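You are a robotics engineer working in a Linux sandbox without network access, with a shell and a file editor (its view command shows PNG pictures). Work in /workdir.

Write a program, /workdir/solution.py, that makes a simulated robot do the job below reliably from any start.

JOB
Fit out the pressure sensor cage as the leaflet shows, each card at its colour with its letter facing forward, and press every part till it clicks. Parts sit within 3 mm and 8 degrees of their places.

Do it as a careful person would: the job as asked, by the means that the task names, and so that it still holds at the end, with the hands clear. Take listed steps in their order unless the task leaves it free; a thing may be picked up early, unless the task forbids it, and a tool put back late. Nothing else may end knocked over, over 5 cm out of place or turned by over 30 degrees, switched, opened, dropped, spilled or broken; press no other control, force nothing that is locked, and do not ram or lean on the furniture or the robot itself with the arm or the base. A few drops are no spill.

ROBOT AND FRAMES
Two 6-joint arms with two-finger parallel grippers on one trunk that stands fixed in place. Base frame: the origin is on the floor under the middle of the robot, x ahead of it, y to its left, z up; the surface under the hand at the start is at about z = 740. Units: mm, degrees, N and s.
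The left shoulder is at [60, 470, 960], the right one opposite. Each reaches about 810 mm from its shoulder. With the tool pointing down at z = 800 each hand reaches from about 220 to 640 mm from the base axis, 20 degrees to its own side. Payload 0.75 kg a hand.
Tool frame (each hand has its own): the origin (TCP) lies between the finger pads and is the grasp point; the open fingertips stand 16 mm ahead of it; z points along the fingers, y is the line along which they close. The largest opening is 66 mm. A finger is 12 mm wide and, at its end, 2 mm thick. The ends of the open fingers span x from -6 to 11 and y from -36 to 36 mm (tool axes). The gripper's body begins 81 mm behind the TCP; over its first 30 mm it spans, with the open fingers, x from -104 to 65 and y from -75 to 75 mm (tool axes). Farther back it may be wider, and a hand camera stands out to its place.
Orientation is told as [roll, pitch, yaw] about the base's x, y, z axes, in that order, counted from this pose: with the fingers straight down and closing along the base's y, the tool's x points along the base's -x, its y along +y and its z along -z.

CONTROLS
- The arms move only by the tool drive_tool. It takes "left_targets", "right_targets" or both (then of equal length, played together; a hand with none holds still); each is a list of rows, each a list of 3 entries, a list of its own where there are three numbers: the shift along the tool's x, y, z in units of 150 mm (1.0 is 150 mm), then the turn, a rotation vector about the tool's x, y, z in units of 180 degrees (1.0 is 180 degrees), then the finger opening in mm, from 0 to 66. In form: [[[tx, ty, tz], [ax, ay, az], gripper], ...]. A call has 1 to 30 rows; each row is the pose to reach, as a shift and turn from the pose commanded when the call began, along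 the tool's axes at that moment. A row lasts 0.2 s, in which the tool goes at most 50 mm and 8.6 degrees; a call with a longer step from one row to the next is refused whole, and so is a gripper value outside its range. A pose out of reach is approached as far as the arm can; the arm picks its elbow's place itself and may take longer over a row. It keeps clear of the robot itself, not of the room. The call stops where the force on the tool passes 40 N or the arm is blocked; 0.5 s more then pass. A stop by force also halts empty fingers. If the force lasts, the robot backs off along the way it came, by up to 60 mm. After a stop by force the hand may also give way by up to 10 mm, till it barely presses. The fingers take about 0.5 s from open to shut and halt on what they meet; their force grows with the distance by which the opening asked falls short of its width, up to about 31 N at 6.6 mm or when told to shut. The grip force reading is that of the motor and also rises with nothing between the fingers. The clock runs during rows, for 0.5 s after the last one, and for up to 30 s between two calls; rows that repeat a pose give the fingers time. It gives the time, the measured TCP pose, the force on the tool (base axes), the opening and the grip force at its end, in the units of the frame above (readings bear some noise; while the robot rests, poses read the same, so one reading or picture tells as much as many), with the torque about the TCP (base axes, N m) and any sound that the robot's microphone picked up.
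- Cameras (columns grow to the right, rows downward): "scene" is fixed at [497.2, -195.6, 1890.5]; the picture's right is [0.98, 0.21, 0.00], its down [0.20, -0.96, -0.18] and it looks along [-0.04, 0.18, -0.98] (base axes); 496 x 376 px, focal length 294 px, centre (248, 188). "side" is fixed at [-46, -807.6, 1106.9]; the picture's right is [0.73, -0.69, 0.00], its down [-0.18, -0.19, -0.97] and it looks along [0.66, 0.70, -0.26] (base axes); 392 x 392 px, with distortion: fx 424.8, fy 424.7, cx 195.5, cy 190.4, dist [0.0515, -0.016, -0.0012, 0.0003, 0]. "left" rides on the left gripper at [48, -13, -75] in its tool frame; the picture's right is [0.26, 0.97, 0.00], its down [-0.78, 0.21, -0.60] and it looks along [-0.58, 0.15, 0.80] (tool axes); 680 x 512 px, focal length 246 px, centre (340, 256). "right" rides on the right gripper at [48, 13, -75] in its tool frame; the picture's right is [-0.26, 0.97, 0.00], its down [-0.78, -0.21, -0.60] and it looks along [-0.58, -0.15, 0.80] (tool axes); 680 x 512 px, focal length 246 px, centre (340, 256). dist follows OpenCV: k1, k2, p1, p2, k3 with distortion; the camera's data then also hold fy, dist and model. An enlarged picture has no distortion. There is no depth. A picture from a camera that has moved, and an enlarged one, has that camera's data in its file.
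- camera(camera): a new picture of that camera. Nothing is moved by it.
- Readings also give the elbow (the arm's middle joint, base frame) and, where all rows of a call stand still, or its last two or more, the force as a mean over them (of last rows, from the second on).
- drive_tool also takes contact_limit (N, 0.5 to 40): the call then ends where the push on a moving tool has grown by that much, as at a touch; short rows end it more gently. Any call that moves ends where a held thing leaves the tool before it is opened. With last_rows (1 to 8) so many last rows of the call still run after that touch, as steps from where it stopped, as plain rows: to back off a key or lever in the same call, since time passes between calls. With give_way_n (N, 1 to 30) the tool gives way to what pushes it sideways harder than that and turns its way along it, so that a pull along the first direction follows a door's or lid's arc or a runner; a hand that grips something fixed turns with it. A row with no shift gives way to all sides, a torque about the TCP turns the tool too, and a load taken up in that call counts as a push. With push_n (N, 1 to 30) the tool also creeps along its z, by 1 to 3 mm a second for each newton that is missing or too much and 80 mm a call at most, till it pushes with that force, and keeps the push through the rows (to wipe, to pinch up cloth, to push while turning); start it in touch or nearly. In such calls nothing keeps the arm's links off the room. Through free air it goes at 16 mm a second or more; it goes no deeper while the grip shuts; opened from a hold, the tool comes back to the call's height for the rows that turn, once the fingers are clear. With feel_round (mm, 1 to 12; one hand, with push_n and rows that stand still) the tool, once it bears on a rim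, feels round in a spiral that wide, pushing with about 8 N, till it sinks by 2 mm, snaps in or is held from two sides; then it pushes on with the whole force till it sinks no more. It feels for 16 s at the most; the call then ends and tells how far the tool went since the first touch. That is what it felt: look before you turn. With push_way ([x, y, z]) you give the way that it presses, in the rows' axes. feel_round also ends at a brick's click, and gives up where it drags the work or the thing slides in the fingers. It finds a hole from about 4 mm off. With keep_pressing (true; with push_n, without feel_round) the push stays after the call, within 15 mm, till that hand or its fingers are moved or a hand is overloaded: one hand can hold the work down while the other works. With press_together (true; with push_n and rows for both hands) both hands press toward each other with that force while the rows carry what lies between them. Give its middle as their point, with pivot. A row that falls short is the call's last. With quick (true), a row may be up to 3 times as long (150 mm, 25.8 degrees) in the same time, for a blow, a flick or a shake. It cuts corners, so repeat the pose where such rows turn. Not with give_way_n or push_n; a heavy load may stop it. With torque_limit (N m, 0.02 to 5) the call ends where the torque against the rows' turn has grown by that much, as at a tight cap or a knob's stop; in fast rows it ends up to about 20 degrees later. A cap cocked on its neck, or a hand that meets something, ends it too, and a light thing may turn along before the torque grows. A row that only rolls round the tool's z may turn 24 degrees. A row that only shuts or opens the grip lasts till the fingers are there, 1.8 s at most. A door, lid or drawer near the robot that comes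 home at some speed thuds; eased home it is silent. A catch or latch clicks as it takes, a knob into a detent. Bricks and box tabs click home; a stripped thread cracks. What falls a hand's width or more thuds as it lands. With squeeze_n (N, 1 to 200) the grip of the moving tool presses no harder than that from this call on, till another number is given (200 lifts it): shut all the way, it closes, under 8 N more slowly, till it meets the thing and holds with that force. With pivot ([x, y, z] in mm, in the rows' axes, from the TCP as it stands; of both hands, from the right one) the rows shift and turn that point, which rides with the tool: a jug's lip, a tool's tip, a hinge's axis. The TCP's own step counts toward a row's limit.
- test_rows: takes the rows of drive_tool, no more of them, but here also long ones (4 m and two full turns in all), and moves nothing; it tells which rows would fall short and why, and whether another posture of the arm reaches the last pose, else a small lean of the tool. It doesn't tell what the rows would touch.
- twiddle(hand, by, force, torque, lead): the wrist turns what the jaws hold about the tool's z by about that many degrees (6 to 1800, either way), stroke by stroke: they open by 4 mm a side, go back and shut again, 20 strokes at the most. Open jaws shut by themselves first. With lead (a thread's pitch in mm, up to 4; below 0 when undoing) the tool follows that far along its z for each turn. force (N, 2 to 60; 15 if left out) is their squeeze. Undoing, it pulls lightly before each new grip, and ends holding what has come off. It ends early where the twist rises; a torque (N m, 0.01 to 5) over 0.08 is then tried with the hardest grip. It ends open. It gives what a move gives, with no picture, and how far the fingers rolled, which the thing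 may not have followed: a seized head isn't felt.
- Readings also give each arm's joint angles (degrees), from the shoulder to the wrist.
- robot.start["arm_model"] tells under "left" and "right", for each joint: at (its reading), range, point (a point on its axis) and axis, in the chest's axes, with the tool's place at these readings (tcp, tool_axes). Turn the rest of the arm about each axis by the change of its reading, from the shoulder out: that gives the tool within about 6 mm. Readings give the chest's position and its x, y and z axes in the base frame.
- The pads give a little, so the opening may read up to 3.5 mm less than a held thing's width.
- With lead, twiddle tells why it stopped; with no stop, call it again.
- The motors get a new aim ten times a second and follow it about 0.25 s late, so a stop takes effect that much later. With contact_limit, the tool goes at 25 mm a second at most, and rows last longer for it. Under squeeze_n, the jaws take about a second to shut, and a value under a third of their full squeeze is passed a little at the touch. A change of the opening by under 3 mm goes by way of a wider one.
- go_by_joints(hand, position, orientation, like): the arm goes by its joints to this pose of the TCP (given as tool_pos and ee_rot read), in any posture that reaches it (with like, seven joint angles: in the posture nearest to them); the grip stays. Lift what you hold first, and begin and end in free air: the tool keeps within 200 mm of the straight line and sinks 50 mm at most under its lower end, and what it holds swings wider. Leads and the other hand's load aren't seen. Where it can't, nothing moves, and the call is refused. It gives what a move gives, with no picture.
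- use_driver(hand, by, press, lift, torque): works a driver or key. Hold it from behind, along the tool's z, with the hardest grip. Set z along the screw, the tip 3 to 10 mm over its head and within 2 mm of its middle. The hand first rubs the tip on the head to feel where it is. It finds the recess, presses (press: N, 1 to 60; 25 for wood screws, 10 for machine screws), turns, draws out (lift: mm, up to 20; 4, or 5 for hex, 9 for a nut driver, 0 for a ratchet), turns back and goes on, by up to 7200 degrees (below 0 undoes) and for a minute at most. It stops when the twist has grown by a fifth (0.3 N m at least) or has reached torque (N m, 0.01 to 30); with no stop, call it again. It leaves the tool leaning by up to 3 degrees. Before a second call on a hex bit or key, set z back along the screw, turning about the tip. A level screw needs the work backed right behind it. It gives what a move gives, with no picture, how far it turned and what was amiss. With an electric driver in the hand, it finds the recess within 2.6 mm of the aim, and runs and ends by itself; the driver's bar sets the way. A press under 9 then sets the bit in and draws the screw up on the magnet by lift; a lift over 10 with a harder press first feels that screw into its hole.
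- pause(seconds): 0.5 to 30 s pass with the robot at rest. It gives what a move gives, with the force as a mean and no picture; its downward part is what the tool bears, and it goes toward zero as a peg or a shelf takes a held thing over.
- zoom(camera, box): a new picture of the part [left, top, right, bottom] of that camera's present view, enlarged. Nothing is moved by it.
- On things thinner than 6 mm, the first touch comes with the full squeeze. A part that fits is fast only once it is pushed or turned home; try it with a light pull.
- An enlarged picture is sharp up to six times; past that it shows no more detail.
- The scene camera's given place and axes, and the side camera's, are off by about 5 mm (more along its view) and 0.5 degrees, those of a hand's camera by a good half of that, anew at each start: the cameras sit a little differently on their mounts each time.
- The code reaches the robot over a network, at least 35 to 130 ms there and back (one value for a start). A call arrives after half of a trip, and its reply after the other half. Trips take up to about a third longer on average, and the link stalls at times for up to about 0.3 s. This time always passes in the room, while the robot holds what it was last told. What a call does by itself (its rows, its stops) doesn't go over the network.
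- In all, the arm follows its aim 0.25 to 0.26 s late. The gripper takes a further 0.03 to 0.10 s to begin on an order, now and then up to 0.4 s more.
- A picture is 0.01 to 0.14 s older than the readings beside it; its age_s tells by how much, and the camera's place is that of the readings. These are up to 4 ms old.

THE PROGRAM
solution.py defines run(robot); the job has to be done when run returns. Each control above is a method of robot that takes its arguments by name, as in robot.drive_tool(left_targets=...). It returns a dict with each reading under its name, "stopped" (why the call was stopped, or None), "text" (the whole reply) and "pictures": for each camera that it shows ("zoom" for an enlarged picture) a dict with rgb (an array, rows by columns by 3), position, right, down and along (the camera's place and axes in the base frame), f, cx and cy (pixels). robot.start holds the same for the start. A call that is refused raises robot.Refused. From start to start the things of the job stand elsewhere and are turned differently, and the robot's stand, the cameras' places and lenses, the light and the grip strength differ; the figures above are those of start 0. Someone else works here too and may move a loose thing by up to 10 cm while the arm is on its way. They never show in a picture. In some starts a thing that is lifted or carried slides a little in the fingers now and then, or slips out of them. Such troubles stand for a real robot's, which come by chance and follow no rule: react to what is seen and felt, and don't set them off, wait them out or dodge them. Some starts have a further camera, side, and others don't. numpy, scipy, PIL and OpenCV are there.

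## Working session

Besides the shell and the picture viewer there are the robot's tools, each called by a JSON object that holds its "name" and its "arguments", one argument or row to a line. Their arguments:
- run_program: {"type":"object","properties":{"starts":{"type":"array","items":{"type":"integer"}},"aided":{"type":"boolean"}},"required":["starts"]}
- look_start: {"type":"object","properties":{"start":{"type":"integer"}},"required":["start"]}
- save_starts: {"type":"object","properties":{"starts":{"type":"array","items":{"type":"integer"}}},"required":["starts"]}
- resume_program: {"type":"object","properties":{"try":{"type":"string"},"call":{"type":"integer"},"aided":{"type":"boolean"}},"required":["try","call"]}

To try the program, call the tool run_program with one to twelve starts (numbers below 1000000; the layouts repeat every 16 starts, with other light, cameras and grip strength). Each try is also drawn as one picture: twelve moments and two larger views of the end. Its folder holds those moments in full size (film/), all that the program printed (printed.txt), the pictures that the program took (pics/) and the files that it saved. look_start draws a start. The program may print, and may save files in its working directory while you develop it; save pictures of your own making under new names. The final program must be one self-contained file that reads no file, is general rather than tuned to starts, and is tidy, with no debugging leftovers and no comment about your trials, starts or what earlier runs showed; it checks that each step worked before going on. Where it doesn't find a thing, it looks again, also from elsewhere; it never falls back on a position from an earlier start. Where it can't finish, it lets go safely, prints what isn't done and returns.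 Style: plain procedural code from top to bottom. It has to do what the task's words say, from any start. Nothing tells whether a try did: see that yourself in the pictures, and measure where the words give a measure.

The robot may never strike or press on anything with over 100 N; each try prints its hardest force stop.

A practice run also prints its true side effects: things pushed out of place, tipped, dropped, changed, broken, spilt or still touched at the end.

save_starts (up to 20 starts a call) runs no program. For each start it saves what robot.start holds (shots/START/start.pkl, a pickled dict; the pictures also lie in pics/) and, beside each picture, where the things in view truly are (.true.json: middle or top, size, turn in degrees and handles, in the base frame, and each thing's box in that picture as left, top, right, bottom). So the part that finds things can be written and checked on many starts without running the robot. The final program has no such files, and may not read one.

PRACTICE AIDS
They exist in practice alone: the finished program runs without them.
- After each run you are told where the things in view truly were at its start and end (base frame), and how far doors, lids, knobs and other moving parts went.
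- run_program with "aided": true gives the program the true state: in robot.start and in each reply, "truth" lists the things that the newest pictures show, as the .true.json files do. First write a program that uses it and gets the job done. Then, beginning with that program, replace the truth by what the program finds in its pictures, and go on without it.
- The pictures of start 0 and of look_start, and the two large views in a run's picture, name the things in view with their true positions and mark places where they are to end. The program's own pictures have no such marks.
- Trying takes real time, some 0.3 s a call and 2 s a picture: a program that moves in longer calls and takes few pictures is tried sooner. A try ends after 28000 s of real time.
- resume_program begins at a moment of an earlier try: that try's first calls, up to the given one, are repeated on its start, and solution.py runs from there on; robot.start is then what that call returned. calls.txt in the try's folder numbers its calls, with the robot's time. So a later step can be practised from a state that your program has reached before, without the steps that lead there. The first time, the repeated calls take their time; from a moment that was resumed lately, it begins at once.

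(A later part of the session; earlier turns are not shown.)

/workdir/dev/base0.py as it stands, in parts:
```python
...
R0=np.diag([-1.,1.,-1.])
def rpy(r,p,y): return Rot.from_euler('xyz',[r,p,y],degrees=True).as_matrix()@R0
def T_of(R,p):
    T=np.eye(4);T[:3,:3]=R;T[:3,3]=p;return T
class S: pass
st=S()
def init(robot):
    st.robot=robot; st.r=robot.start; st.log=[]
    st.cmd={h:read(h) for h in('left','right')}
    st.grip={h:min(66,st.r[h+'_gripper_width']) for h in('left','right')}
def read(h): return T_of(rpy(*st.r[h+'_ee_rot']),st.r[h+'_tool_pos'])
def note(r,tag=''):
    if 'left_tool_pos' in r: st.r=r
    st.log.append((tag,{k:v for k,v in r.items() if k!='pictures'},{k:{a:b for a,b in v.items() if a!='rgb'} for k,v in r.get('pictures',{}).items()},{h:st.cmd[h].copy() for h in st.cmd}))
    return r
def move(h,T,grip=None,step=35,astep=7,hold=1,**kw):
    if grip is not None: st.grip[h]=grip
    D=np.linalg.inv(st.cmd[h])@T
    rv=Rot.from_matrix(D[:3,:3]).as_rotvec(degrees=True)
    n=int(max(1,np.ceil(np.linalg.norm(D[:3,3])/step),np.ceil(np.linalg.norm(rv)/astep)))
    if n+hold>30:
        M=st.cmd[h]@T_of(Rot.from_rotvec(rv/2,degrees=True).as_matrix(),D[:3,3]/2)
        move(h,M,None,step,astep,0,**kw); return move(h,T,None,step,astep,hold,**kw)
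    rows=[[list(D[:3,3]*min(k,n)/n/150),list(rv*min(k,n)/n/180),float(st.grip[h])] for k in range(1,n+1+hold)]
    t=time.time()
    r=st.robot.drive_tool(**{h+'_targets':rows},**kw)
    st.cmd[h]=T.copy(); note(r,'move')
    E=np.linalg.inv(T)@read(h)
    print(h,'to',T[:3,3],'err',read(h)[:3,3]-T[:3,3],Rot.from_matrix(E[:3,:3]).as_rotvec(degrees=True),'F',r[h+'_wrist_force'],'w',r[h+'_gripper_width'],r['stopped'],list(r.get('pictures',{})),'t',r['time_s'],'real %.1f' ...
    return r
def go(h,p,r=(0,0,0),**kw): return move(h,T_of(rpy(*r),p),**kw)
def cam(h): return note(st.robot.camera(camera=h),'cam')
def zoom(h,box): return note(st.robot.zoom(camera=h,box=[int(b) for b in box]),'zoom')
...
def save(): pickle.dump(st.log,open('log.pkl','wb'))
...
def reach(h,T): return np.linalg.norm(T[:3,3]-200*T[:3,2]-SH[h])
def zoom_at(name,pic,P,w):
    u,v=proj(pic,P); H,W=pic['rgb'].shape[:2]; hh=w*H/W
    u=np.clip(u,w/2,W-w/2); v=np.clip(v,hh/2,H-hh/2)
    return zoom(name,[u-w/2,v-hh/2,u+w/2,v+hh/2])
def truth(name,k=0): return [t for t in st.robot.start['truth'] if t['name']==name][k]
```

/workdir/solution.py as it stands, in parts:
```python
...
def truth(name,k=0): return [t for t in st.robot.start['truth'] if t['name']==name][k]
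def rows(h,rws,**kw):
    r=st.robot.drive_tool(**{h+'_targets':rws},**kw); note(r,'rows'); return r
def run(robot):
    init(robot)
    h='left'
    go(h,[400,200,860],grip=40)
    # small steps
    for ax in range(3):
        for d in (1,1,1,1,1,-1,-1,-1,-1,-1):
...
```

View /workdir/dev/m.png

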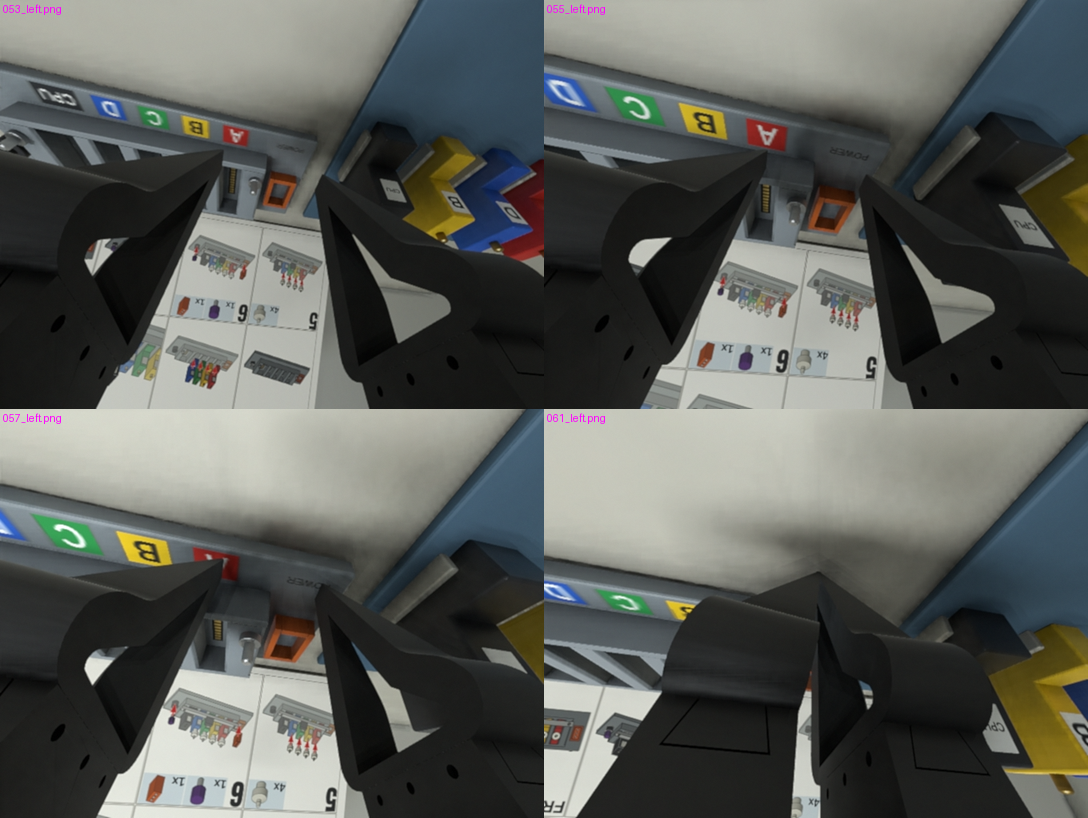

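```bash
cd /workdir
cat > dev/rect.py <<'E'
import json,numpy as np,cv2
from PIL import Image
def load(f):
    d=json.load(open(f[:-4]+'.json')); d={k:(np.array(v) if isinstance(v,list) else v) for k,v in d.items()}
    d['rgb']=np.array(Image.open(f).convert('RGB')); return d
def proj(pic,P):
    d=np.asarray(P,float)-pic['position']; z=d@pic['along']
    return np.stack([pic['cx']+pic['f']*(d@pic['right'])/z,pic['cy']+pic['f']*(d@pic['down'])/z],-1)
def rect(pic,c,yaw,z,W=320,H=150,s=5):
    Y,X=np.meshgrid(np.linspace(W/2,-W/2,W*s+1),np.linspace(H/2,-H/2,H*s+1))
    a=np.radians(yaw)
    P=np.stack([c[0]+X*np.cos(a)-Y*np.sin(a),c[1]+X*np.sin(a)+Y*np.cos(a),0*X+z],-1)
    uv=proj(pic,P).astype(np.float32)-0.5
    im=cv2.remap(pic['rgb'],uv[...,0],uv[...,1],cv2.INTER_CUBIC)
    im=(255*(im/255.)**0.7).astype(np.uint8)
    for y in range(-W//2,W//2+1,10):
        u=int((W/2-y)*s); cv2.line(im,(u,0),(u,12),(255,255,0)); cv2.putText(im,str(y),(u-12,24),0,0.35,(255,0,255))
    for x in range(-70,71,10):
        v=int((H/2-x)*s); cv2.line(im,(0,v),(12,v),(255,255,0)); cv2.putText(im,str(x),(14,v+4),0,0.35,(255,0,255))
    return im
if __name__=='__main__':
    p=load('runs/004_start1/pics/005_zoom.png')
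    Image.fromarray(np.vstack([rect(p,(585,-42),-2,750),rect(p,(585,-42),-2,772)])).save('dev/m.png')
E
python3 dev/rect.py
```

```text
(no output)
```

View /workdir/dev/m.png

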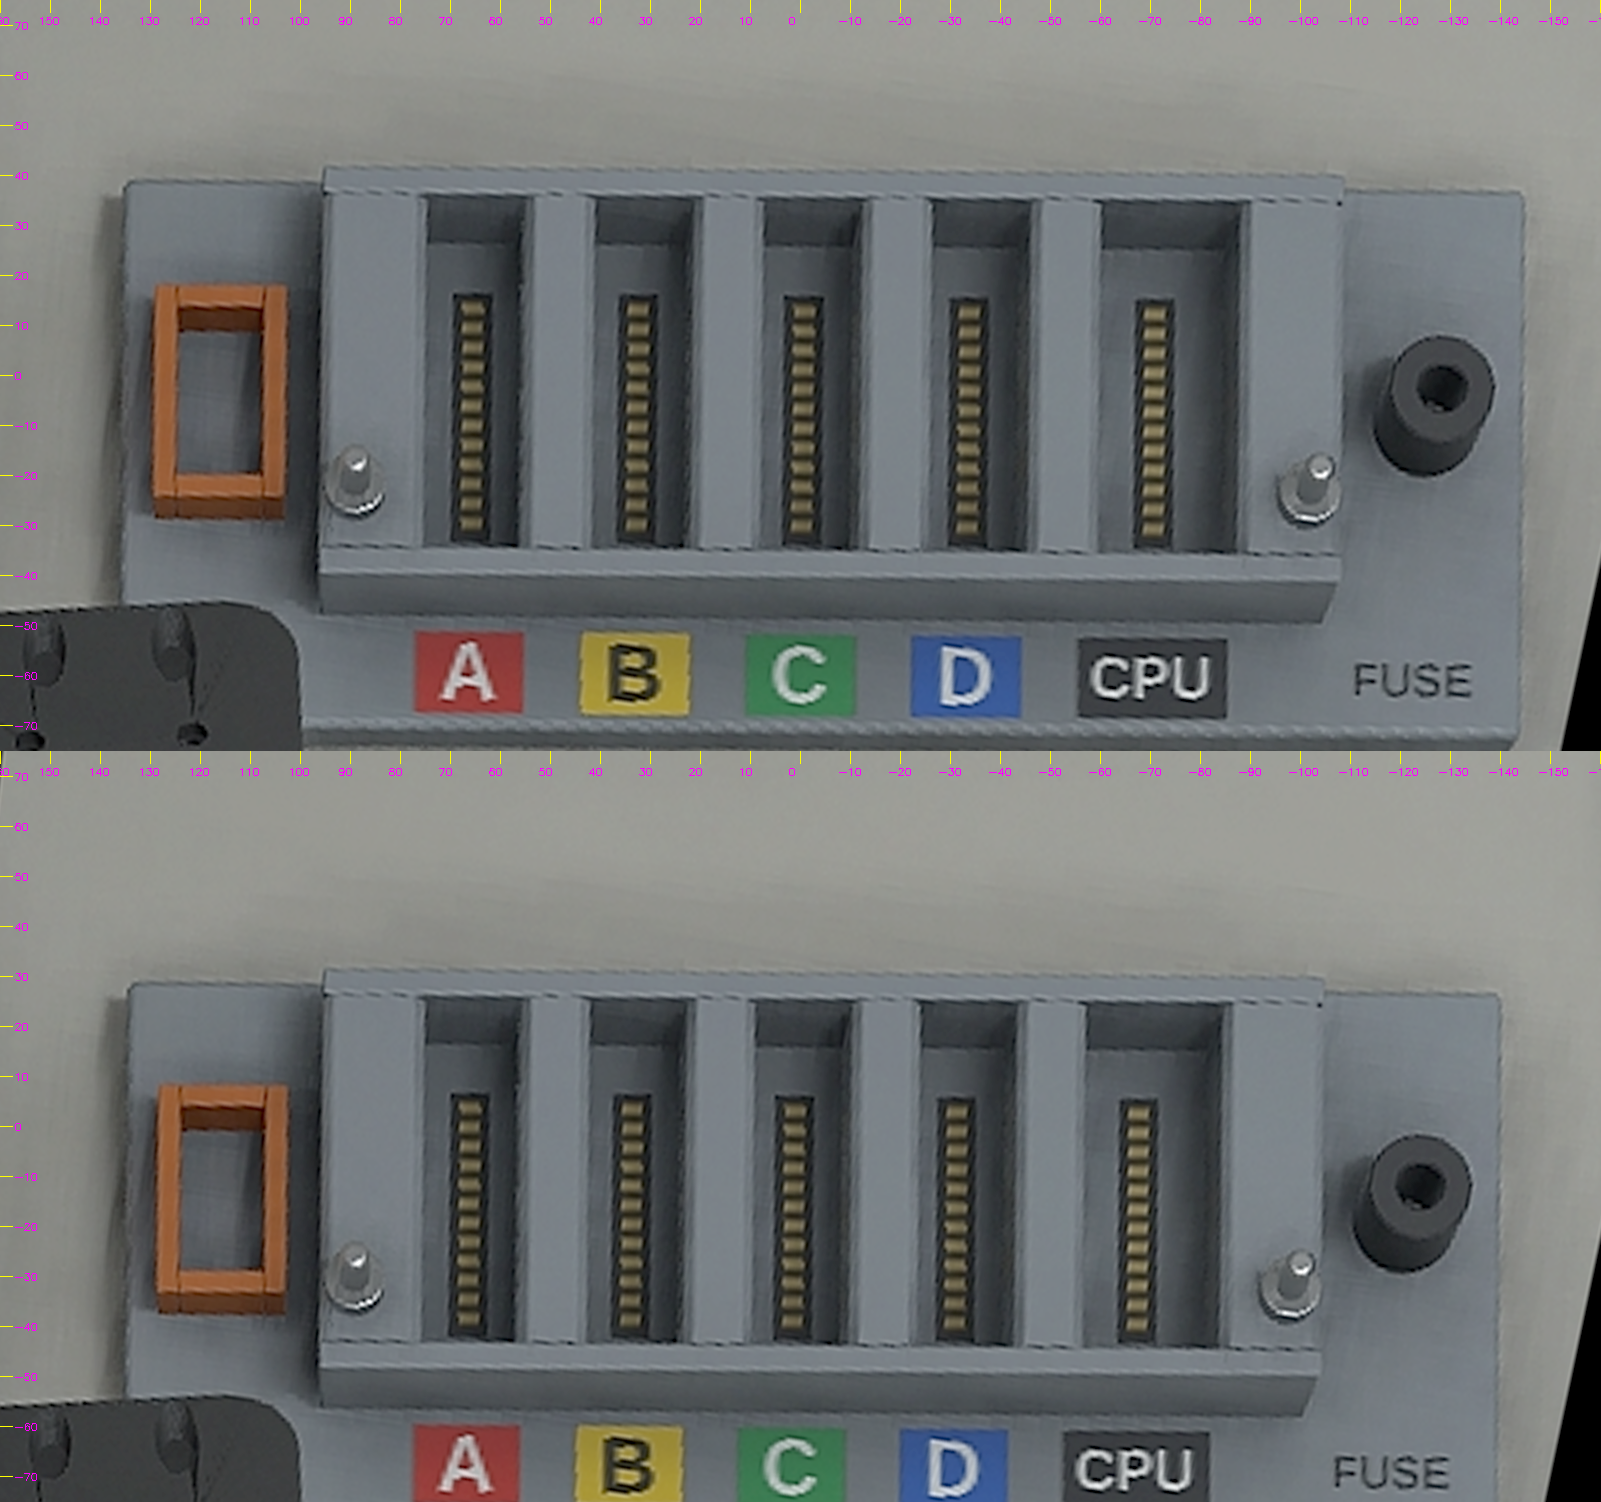

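```bash
cd /workdir; python3 - <<'E'
s=open('dev/base0.py').read()
s=s.replace("    print(h,'to'","    plog(h,'to'")
s=s.replace("class S: pass","class S: pass\ndef plog(*a): print(*a,file=open('log.txt','a'))")
s=s.replace("def note(r,tag=''):","def note(r,tag=''):\n    if r.get('pictures'): r['files']=sorted(f for f in os.listdir('pics') if f.endswith('.png'))[-1:]")
s+='''
def rows(h,rws,**kw):
    r=st.robot.drive_tool(**{h+'_targets':rws},**kw); note(r,'rows'); return r
CAM={'left':(np.array([48,-13,-75.]),np.array([-.58,.15,.80])),'right':(np.array([48,13,-75.]),np.array([-.58,-.15,.80]))}
def aim(h,P,R,dist,dirv=(-.36,0,.93)):
    d=np.array(dirv,float); d[1]=CAM[h][1][1]*.7; d/=np.linalg.norm(d)
    return T_of(R,np.asarray(P)-R@(CAM[h][0]+dist*d))
'''
open('dev/base0.py','w').write(s)
E
cat dev/base0.py - > solution.py <<'E'
def run(robot):
    init(robot)
    rng=np.random.default_rng(1)
    cage=truth('sensor cage')['centre']
    for h,sg in(('left',1),('right',-1)):
        robot_r=robot.go_by_joints(hand=h,position=[330,sg*400,1000],orientation=[0,0,0]); st.cmd[h]=T_of(R0,[330,sg*400,1000]); note(robot_r,'joints')
    plog(robot_r['text'])
    for h,sg in(('left',1),('right',-1)):
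        for g in (66,50,35,20,8,0):
            go(h,[350,sg*400,900],(0,15,0),grip=g,hold=3)
            cam(h); zoom(h,[220,120,460,300])
        board=[t for t in robot.start['truth'] if t['name']=='parts board' and t['centre'][1]*sg>0]
        board=board[0]['centre'] if board else [575,376,750]
        for k in range(36):
            while True:
                tgt=np.array(cage)+[0,sg*rng.uniform(0,90),0] if k%2 else np.array(board)+[-60,0,0]
                R=rpy(rng.uniform(-15,15),rng.uniform(-35,10),rng.uniform(-70,70)-sg*15)
                T=aim(h,tgt,R,rng.uniform(170,330))
                if 280<reach(h,T)<592 and T[2,3]>875 and T[0,3]<600: break
            move(h,T,grip=66)
            p=cam(h)['pictures'][h]
            if k%2: zoom_at(h,p,tgt,300)
        go(h,[330,sg*400,1000])
    save()
E
```

```text
(no output)
```

{"name": "run_program", "arguments": {
  "starts": [10,12],
  "aided": true
}}

```text
start 10: the program ran to its end; ended at 234 s after 220 calls; force stops 0; side effects: none; picture: runs/006_start10/film.png
truly, at the start (base frame, mm): sensor cage middle [582.0, 13.0, 766.0], turned -91.0 degrees; red sensor card middle [588.0, 370.0, 785.0], turned -90.0 degrees; yellow sensor card middle [588.0, 270.0, 785.0], turned -90.0 degrees; green sensor card middle [588.0, 420.0, 785.0], turned -90.0 degrees; blue sensor card middle [588.0, 320.0, 785.0], turned -90.0 degrees; black controller card middle [678.0, 252.0, 781.0], turned -172.0 degrees; lock bar middle [658.0, -300.0, 765.0], turned -90.0 degrees; line filter middle [696.0, -351.0, 765.0], turned 45.0 degrees; line filter middle [486.0, -139.0, 757.0], turned -23.0 degrees; line filter middle [462.0, -207.0, 765.0], turned 90.0 degrees; line filter middle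 [365.0, -156.0, 757.0], turned -123.0 degrees; terminal block middle [495.0, -404.0, 766.0], turned -90.0 degrees; fuse carrier middle [545.0, -467.0, 757.0], turned -78.0 degrees; parts board middle [578.0, -300.0, 753.0], turned -90.0 degrees
truly, at the end (base frame, mm): sensor cage middle [582.0, 13.0, 766.0], turned -91.0 degrees; red sensor card middle [588.0, 370.0, 785.0], turned -90.0 degrees; yellow sensor card middle [588.0, 270.0, 785.0], turned -90.0 degrees; green sensor card middle [588.0, 420.0, 785.0], turned -90.0 degrees; blue sensor card middle [588.0, 320.0, 785.0], turned -90.0 degrees; black controller card middle [678.0, 252.0, 781.0], turned -172.0 degrees; lock bar middle [658.0, -300.0, 765.0], turned -90.0 degrees; line filter middle [696.0, -351.0, 765.0], turned 45.0 degrees; line filter middle [486.0, -139.0, 757.0], turned -23.0 degrees; line filter middle [462.0, -207.0, 765.0], turned 90.0 degrees; line filter middle [365.0, -156.0, 757.0], turned -123.0 degrees; terminal block middle [495.0, -404.0, 766.0], turned -90.0 degrees; fuse carrier middle [545.0, -467.0, 757.0], turned -78.0 degrees; parts board middle [578.0, 320.0, 750.0], turned -90.0 degrees; parts board middle [578.0, -300.0, 753.0], turned -90.0 degrees

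start 12: the program ran to its end; ended at 250 s after 220 calls; force stops 0; side effects: none; picture: runs/006_start12/film.png
truly, at the start (base frame, mm): sensor cage middle [580.0, -59.0, 766.0], turned -85.0 degrees; red sensor card middle [588.0, 320.0, 785.0], turned -90.0 degrees; yellow sensor card middle [588.0, 220.0, 785.0], turned -90.0 degrees; green sensor card middle [588.0, 370.0, 785.0], turned -90.0 degrees; blue sensor card middle [588.0, 270.0, 785.0], turned -90.0 degrees; black controller card middle [588.0, 168.0, 781.0], turned -90.0 degrees; lock bar middle [484.0, -239.0, 765.0], turned -4.0 degrees; line filter middle [689.0, -129.0, 757.0], turned -82.0 degrees; line filter middle [400.0, -156.0, 757.0], turned 148.0 degrees; line filter middle [557.0, -514.0, 757.0], turned -150.0 degrees; line filter middle [490.0, -344.0, 765.0], turned 78.0 degrees; terminal block middle [778.0, -327.0, 758.0], turned 18.0 degrees; fuse carrier middle [608.0, -279.0, 765.0], turned -176.0 degrees; parts board middle [578.0, -350.0, 753.0], turned -90.0 degrees
truly, at the end (base frame, mm): sensor cage middle [580.0, -59.0, 766.0], turned -85.0 degrees; red sensor card middle [588.0, 320.0, 785.0], turned -90.0 degrees; yellow sensor card middle [588.0, 220.0, 785.0], turned -90.0 degrees; green sensor card middle [588.0, 370.0, 785.0], turned -90.0 degrees; blue sensor card middle [588.0, 270.0, 785.0], turned -90.0 degrees; black controller card middle [588.0, 168.0, 781.0], turned -90.0 degrees; lock bar middle [484.0, -239.0, 765.0], turned -4.0 degrees; line filter middle [689.0, -129.0, 757.0], turned -82.0 degrees; line filter middle [400.0, -156.0, 757.0], turned 148.0 degrees; line filter middle [557.0, -514.0, 757.0], turned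 -150.0 degrees; line filter middle [490.0, -344.0, 765.0], turned 78.0 degrees; terminal block middle [778.0, -327.0, 758.0], turned 18.0 degrees; fuse carrier middle [608.0, -279.0, 765.0], turned -176.0 degrees; parts board middle [578.0, -350.0, 753.0], turned -90.0 degrees; parts board middle [578.0, 270.0, 750.0], turned -90.0 degrees
```

```bash
cd /workdir; ls -l --time-style=full-iso runs/006_start10/log.pkl runs/006_start12/log.pkl runs/006_start1*/solution.py; head -32 runs/006_start10/log.txt; ls runs/006_start10/pics | grep png | head -30 | tr '\n' ' '; python3 - <<'E'
import sys; sys.path.insert(0,'dev')
from PIL import Image
import glob,numpy as np
fs=sorted(glob.glob('runs/006_start10/pics/*_left.png'))[1:7]
W=Image.new('RGB',(680*3,512*2))
for k,f in enumerate(fs):
    a=np.array(Image.open(f).convert('RGB'))/255.
    W.paste(Image.fromarray((255*a**.5).astype('uint8')),(k%3*680,k//3*512))
W.save('dev/m.png')
E
```

```text
-rw-r--r-- 1 agent agent 791090 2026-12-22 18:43:05.877464524 +0000 runs/006_start10/log.pkl
-rw-r--r-- 1 agent agent   4393 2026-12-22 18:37:07.746321946 +0000 runs/006_start10/solution.py
-rw-r--r-- 1 agent agent 789415 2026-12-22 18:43:21.609465188 +0000 runs/006_start12/log.pkl
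-rw-r--r-- 1 agent agent   4393 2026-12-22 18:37:09.255835416 +0000 runs/006_start12/solution.py
time_s: 3.1
left_tool_pos: [329.3, 399.1, 994.8]
left_ee_rot: [0.3, 1.0, -0.2]
left_wrist_force: [3.0, -1.0, 0.4]
left_torque: [0.03, 0.03, 0.06]
left_gripper_width: 65.9
left_finger_force: 0.0
left_joint angles: [14.8, -12.9, 0.0, 116.7, 0.0, 77.4, 14.5]
left_elbow: [49.0, 471.1, 1266.6]
right_tool_pos: [330.1, -398.6, 995.2]
right_ee_rot: [-0.7, 0.9, 0.1]
right_wrist_force: [2.3, 0.9, 0.3]
right_torque: [0.0, 0.01, -0.02]
right_gripper_width: 66.0
right_finger_force: 0.2
right_joint angles: [15.1, -12.8, 0.0, 116.5, -0.4, 77.5, 15.1]
right_elbow: [52.9, -472.8, 1263.9]
chest position: [0.0, -0.1, 960.0]
chest axes: [[1.0, 0.0, 0.0], [0.0, 1.0, 0.0], [0.0, 0.0, 1.0]]
left to [350. 400. 900.] err [-4.6 -0.2 -4.8] [-0.27  1.1  -0.09] F [-1.7, 0.6, 0.2] w 65.9 None [] t 4.9 real 1.7
left to [350. 400. 900.] err [-4.1 -0.3 -4.8] [-0.27  1.   -0.09] F [-0.8, 0.3, 1.3] w 49.9 None [] t 6.6 real 1.7
left to [350. 400. 900.] err [-4.1 -0.5 -4.8] [-0.27  1.   -0.09] F [-0.8, 0.0, -0.7] w 34.6 None [] t 8.4 real 1.5
left to [350. 400. 900.] err [-3.7 -0.5 -4.8] [-0.27  0.9  -0.09] F [-0.9, 0.3, 0.3] w 20.3 None [] t 10.1 real 1.6
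left to [350. 400. 900.] err [-3.2 -0.4 -4.6] [-0.25  0.8  -0.19] F [0.5, -1.0, -0.7] w 8.0 None [] t 11.9 real 1.5
left to [350. 400. 900.] err [-2.8 -0.4 -4.7] [-0.15  0.6  -0.19] F [0.7, -0.2, -0.3] w 0.3 None [] t 13.4 real 1.4
left to [479.4  399.83 980.38] err [-5.4   0.07 -8.18] [ 0.99  0.73 -0.22] F [-2.8, 1.0, -0.6] w 66.1 None [] t 16.4 real 2.7
left to [424.41  31.78 946.22] err [ -1.81   2.92 -13.32] [-0.69  1.3   0.68] F [-2.8, 4.2, -0.5] w 66.1 None [] t 19.4 real 2.9
left to [449.59 340.8  966.97] err [ -2.49  -0.4  -11.87] [-0.49  1.25  0.01] F [3.7, -0.7, 0.4] w 66.1 None [] t 22.2 real 2.7
left to [542.42 101.88 925.71] err [ -1.22   5.32 -11.01] [ 0.95  1.33 -0.84] F [-3.5, 3.8, -0.5] w 66.1 None [] t 25.4 real 3.3
left to [413.27 405.76 939.34] err [-0.67 -1.66 -7.94] [0.89 1.18 0.33] F [2.2, -0.8, 0.0] w 66.1 None [] t 28.4 real 3.0
left to [493.8   48.65 963.19] err [ -1.8    1.95 -12.99] [-1.54  0.64  0.34] F [-3.4, 4.6, -1.3] w 66.1 None [] t 31.4 real 3.1
left to [494.96 452.01 923.48] err [ -1.66  -3.71 -11.78] [ 1.68  0.23 -0.68] F [1.8, -0.5, 0.0] w 66.1 None [] t 35.2 real 3.7
000_left.png 000_right.png 000_scene.png 000_side.png 004_left.png 005_zoom.png 008_left.png 009_zoom.png 011_left.png 012_zoom.png 015_left.png 016_zoom.png 018_left.png 019_zoom.png 021_left.png 022_zoom.png 025_left.png 027_left.png 028_zoom.png 031_left.png 033_left.png 034_zoom.png 037_left.png 039_left.png 040_zoom.png 043_left.png 045_left.png 046_zoom.png 049_left.png 051_left.png 
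```

View /workdir/dev/m.png

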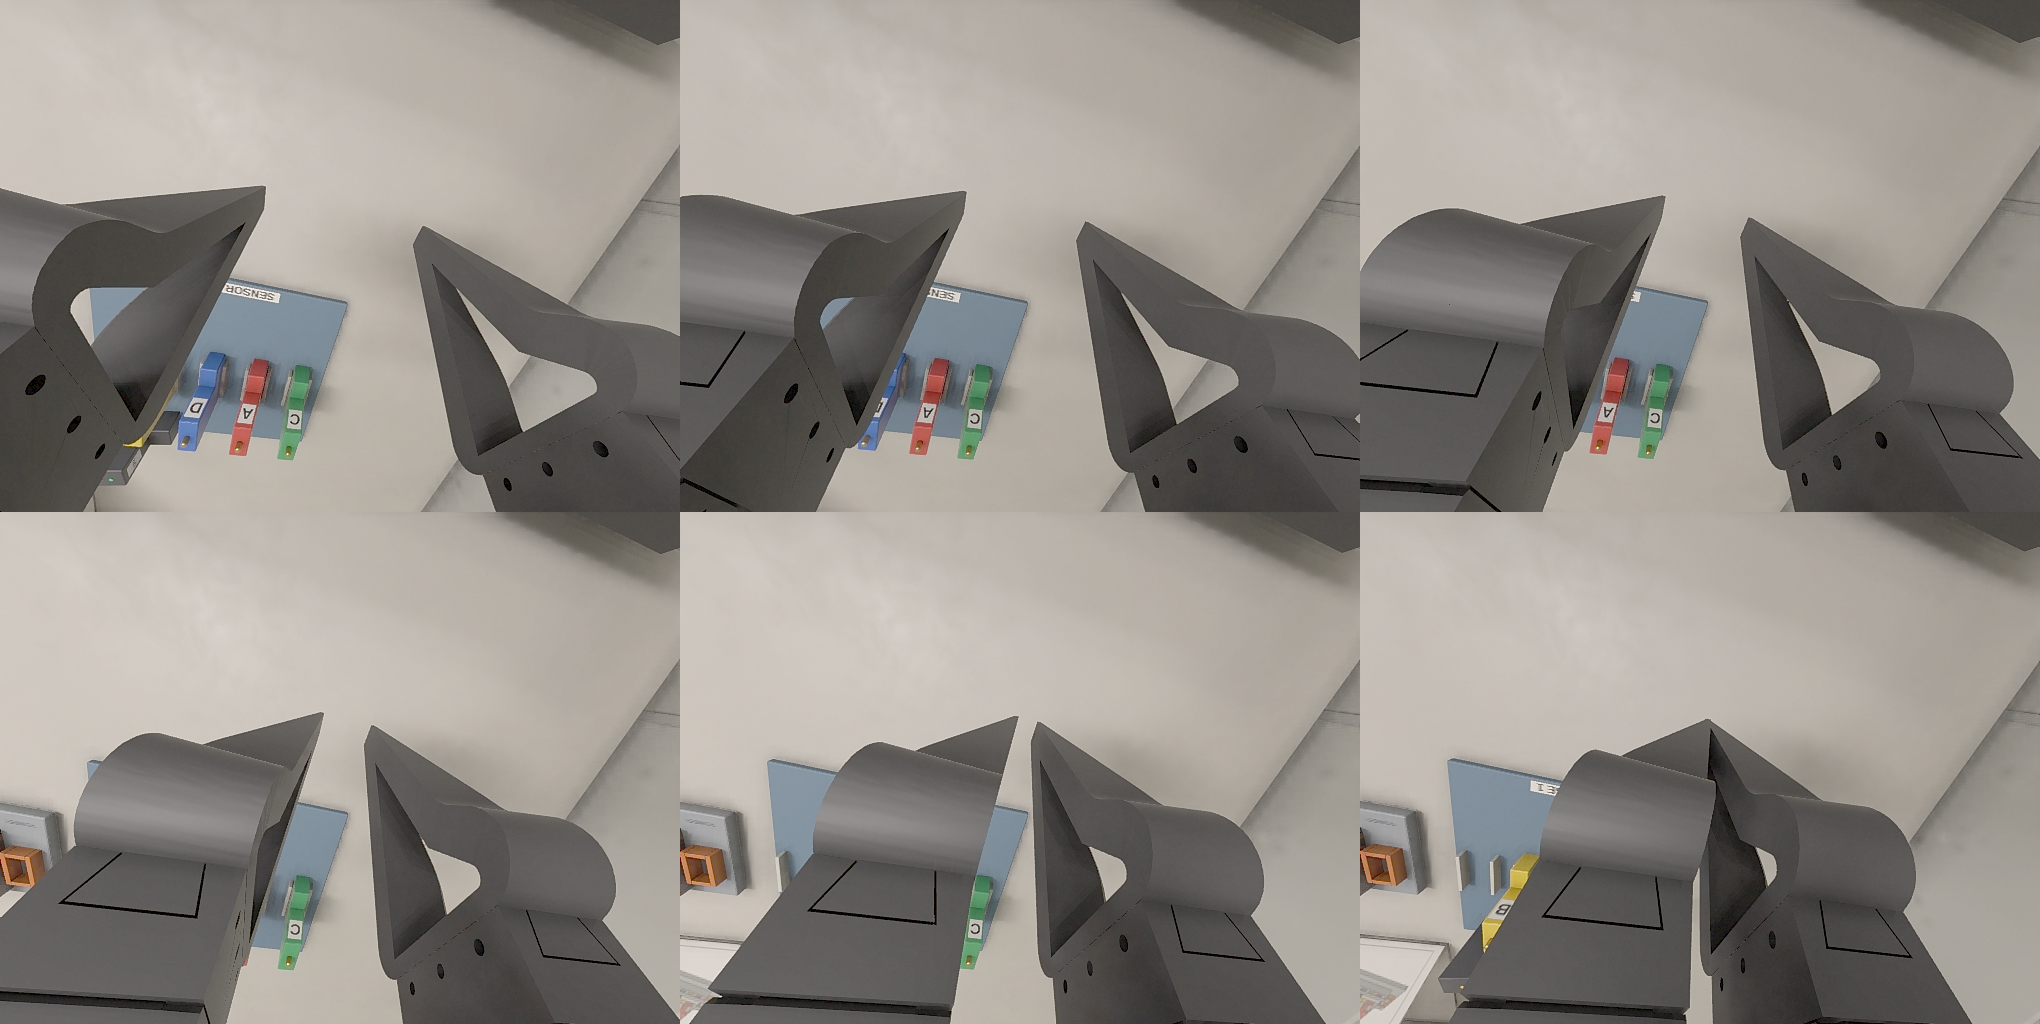

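```bash
cd /workdir; cat > dev/fing.py <<'E'
import sys; sys.path.insert(0,'dev')
import pickle,numpy as np,cv2
from PIL import Image
from base0 import rpy,T_of
from scipy.spatial.transform import Rotation as Rot
np.set_printoptions(precision=4,suppress=True)
for h in('left','right'):
    Ps=[];Rs=[]
    for s in range(16):
        d=pickle.load(open(f'shots/{s}/start.pkl','rb')); p=d['pictures'][h]
        R=rpy(*d[h+'_ee_rot']); t=np.array(d[h+'_tool_pos'])
        Ps.append(R.T@(p['position']-t)); Rs.append(R.T@np.stack([p['right'],p['down'],p['along']],1))
    print(h,np.mean(Ps,0),np.std(Ps,0)); Rm=Rot.from_matrix(Rs).mean(); print(Rm.as_matrix(),Rm.as_rotvec(degrees=True),np.std(Rs,0).max())
    if h=='left': Pc=np.mean(Ps,0); Rc=Rm.as_matrix()
ims=[]
for s in range(16):
    d=pickle.load(open(f'shots/{s}/start.pkl','rb'))
    for h in('left','right'):
        a=d['pictures'][h]['rgb'].astype(np.float32)
        if h=='right': a=a[:,::-1]
        ims.append(a)
med=np.median(ims,0)
s=6
out=[]
for y in (33.05,-33.05):
    X,Z=np.meshgrid(np.arange(-40,60,1/s),np.arange(-90,25,1/s))
    P=(np.stack([X,0*X+y,Z],-1)-Pc)@Rc
    u=340+246.3*P[...,0]/np.maximum(P[...,2],1e-3)-.5; v=256+246.3*P[...,1]/np.maximum(P[...,2],1e-3)-.5
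    im=cv2.remap(med,u.astype('f4'),v.astype('f4'),cv2.INTER_LINEAR)
    im=(255*(im/255)**.5).astype('uint8')
    for x in range(-40,60,10): cv2.line(im,((x+40)*s,0),((x+40)*s,999),(255,255,0),1); cv2.putText(im,str(x),((x+40)*s+2,12),0,.4,(255,0,255))
    for z in range(-90,25,10): cv2.line(im,(0,(z+90)*s),(999,(z+90)*s),(255,255,0),1); cv2.putText(im,str(z),(2,(z+90)*s-2),0,.4,(255,0,255))
    out.append(im)
m=np.zeros((out[0].shape[0],680,3),'uint8'); m[:512]=255*(med/255)**.5
Image.fromarray(np.hstack(out+[m])).save('dev/m.png')
E
python3 dev/fing.py
```

```text
left [ 48.224  -12.8336 -74.25  ] [1.6244 0.8322 0.154 ]
[[ 0.2561 -0.7756 -0.577 ]
 [ 0.9666  0.2053  0.1531]
 [-0.0003 -0.5969  0.8023]] [-31.1826 -23.9766  72.4309] 0.0012408045155136633
right [ 48.2201  12.794  -73.9307] [0.7894 0.5067 0.1254]
[[-0.2559 -0.7756 -0.577 ]
 [ 0.9667 -0.2053 -0.1527]
 [ 0.     -0.5969  0.8023]] [-25.6908 -33.3787 100.7848] 0.0010686956835943668
```

View /workdir/dev/m.png

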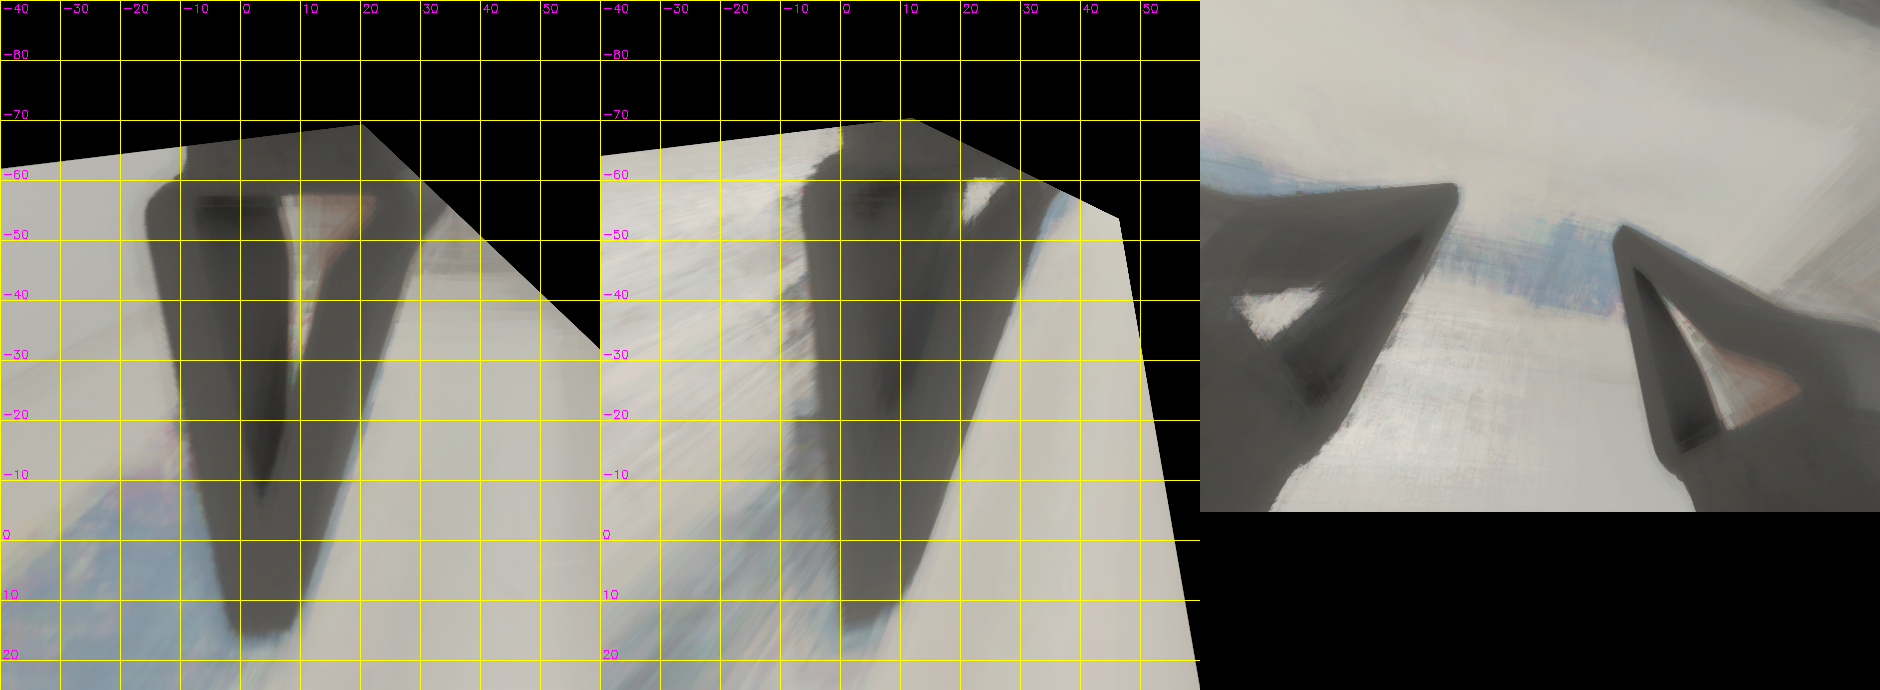

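```bash
cd /workdir; cat > /tmp/a.py <<'E'
import sys; sys.path.insert(0,'dev')
import pickle,numpy as np,cv2
from base0 import rpy,T_of
from PIL import Image
np.set_printoptions(precision=2,suppress=True)
crops=[]
for s in range(16):
    d=pickle.load(open(f'shots/{s}/start.pkl','rb'));o=[]
    for h in('left','right'):
        p=d['pictures'][h]
        R=rpy(*d[h+'_ee_rot']); t=np.array(d[h+'_tool_pos'])
        o+=[R.T@(p['position']-t),d[h+'_gripper_width']]
    print(s,*o)
    crops.append(d['pictures']['left']['rgb'][165:265,225:455])
W=np.vstack([np.hstack(crops[i*4:i*4+4]) for i in range(4)])
W=np.ascontiguousarray(W)
Image.fromarray(W).resize((W.shape[1]*3//2,W.shape[0]*3//2)).save('dev/m.png')
L=pickle.load(open('runs/006_start10/log.pkl','rb'))
n=0
for tag,r,p,c in L:
    if 'left_tool_pos' in r: last=r
    if 'left' in p and n<16:
        R=rpy(*last['left_ee_rot']); n+=1
        print(R.T@(p['left']['position']-last['left_tool_pos']),R.T@p['left']['along'],last['left_gripper_width'],r['files'])
E
python3 /tmp/a.py
```

```text
0 [ 50.22 -12.88 -74.16] 66.3 [ 46.93  12.88 -74.04] 66.1
1 [ 49.73 -12.15 -74.23] 66.0 [ 47.82  12.56 -73.82] 66.0
2 [ 46.95 -13.26 -74.18] 65.9 [ 48.96  13.12 -73.91] 66.0
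3 [ 47.16 -13.47 -74.28] 66.0 [ 48.76  13.16 -74.07] 66.1
4 [ 50.51 -12.38 -74.04] 66.1 [ 47.29  12.24 -73.82] 66.2
5 [ 46.38 -12.69 -74.07] 66.1 [ 49.3   13.01 -74.02] 65.9
6 [ 49.43 -11.07 -74.36] 65.8 [ 47.83  11.66 -73.81] 66.0
7 [ 50.5  -12.19 -74.49] 66.0 [ 47.41  12.33 -73.74] 66.0
8 [ 47.06 -13.81 -74.53] 65.9 [ 48.56  13.3  -74.13] 65.8
9 [ 46.79 -12.97 -74.29] 65.9 [ 49.15  12.82 -74.  ] 65.9
10 [ 46.15 -12.58 -74.35] 65.9 [ 49.14  12.68 -73.7 ] 66.0
11 [ 49.81 -13.32 -74.03] 65.8 [ 47.32  12.96 -74.03] 65.9
12 [ 46.8  -14.24 -74.28] 65.9 [ 48.72  13.59 -73.99] 66.0
13 [ 48.86 -13.92 -74.41] 65.8 [ 47.32  13.33 -74.06] 65.8
14 [ 49.14 -11.49 -74.29] 66.0 [ 47.95  11.99 -73.9 ] 65.8
15 [ 46.1  -12.92 -74.02] 66.0 [ 49.07  13.07 -73.85] 65.8
[ 46.18 -12.57 -74.89] [-0.58  0.15  0.8 ] 65.9 ['004_left.png']
[ 46.31 -12.47 -74.8 ] [-0.58  0.15  0.8 ] 49.9 ['008_left.png']
[ 45.96 -12.27 -75.  ] [-0.58  0.15  0.8 ] 34.6 ['011_left.png']
[ 45.99 -12.27 -74.93] [-0.58  0.15  0.8 ] 20.3 ['015_left.png']
[ 46.19 -12.23 -74.61] [-0.58  0.15  0.8 ] 8.0 ['018_left.png']
[ 45.9  -12.36 -74.65] [-0.58  0.15  0.8 ] 0.3 ['021_left.png']
[ 47.47 -10.73 -74.39] [-0.58  0.15  0.8 ] 66.1 ['025_left.png']
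[ 46.53 -12.29 -73.36] [-0.58  0.15  0.8 ] 66.1 ['027_left.png']
[ 46.03 -12.4  -74.26] [-0.58  0.15  0.8 ] 66.1 ['031_left.png']
[ 48.04 -10.51 -74.15] [-0.58  0.15  0.8 ] 66.1 ['033_left.png']
[ 47.44 -11.29 -73.56] [-0.58  0.15  0.8 ] 66.1 ['037_left.png']
[ 46.07 -12.79 -73.9 ] [-0.58  0.15  0.8 ] 66.1 ['039_left.png']
[ 48.28 -10.77 -74.47] [-0.58  0.15  0.8 ] 66.1 ['043_left.png']
[ 46.86 -11.27 -73.77] [-0.58  0.16  0.8 ] 66.1 ['045_left.png']
[ 46.41 -13.38 -74.68] [-0.58  0.15  0.8 ] 66.1 ['049_left.png']
[ 47.12 -11.73 -73.42] [-0.58  0.15  0.8 ] 66.1 ['051_left.png']
```

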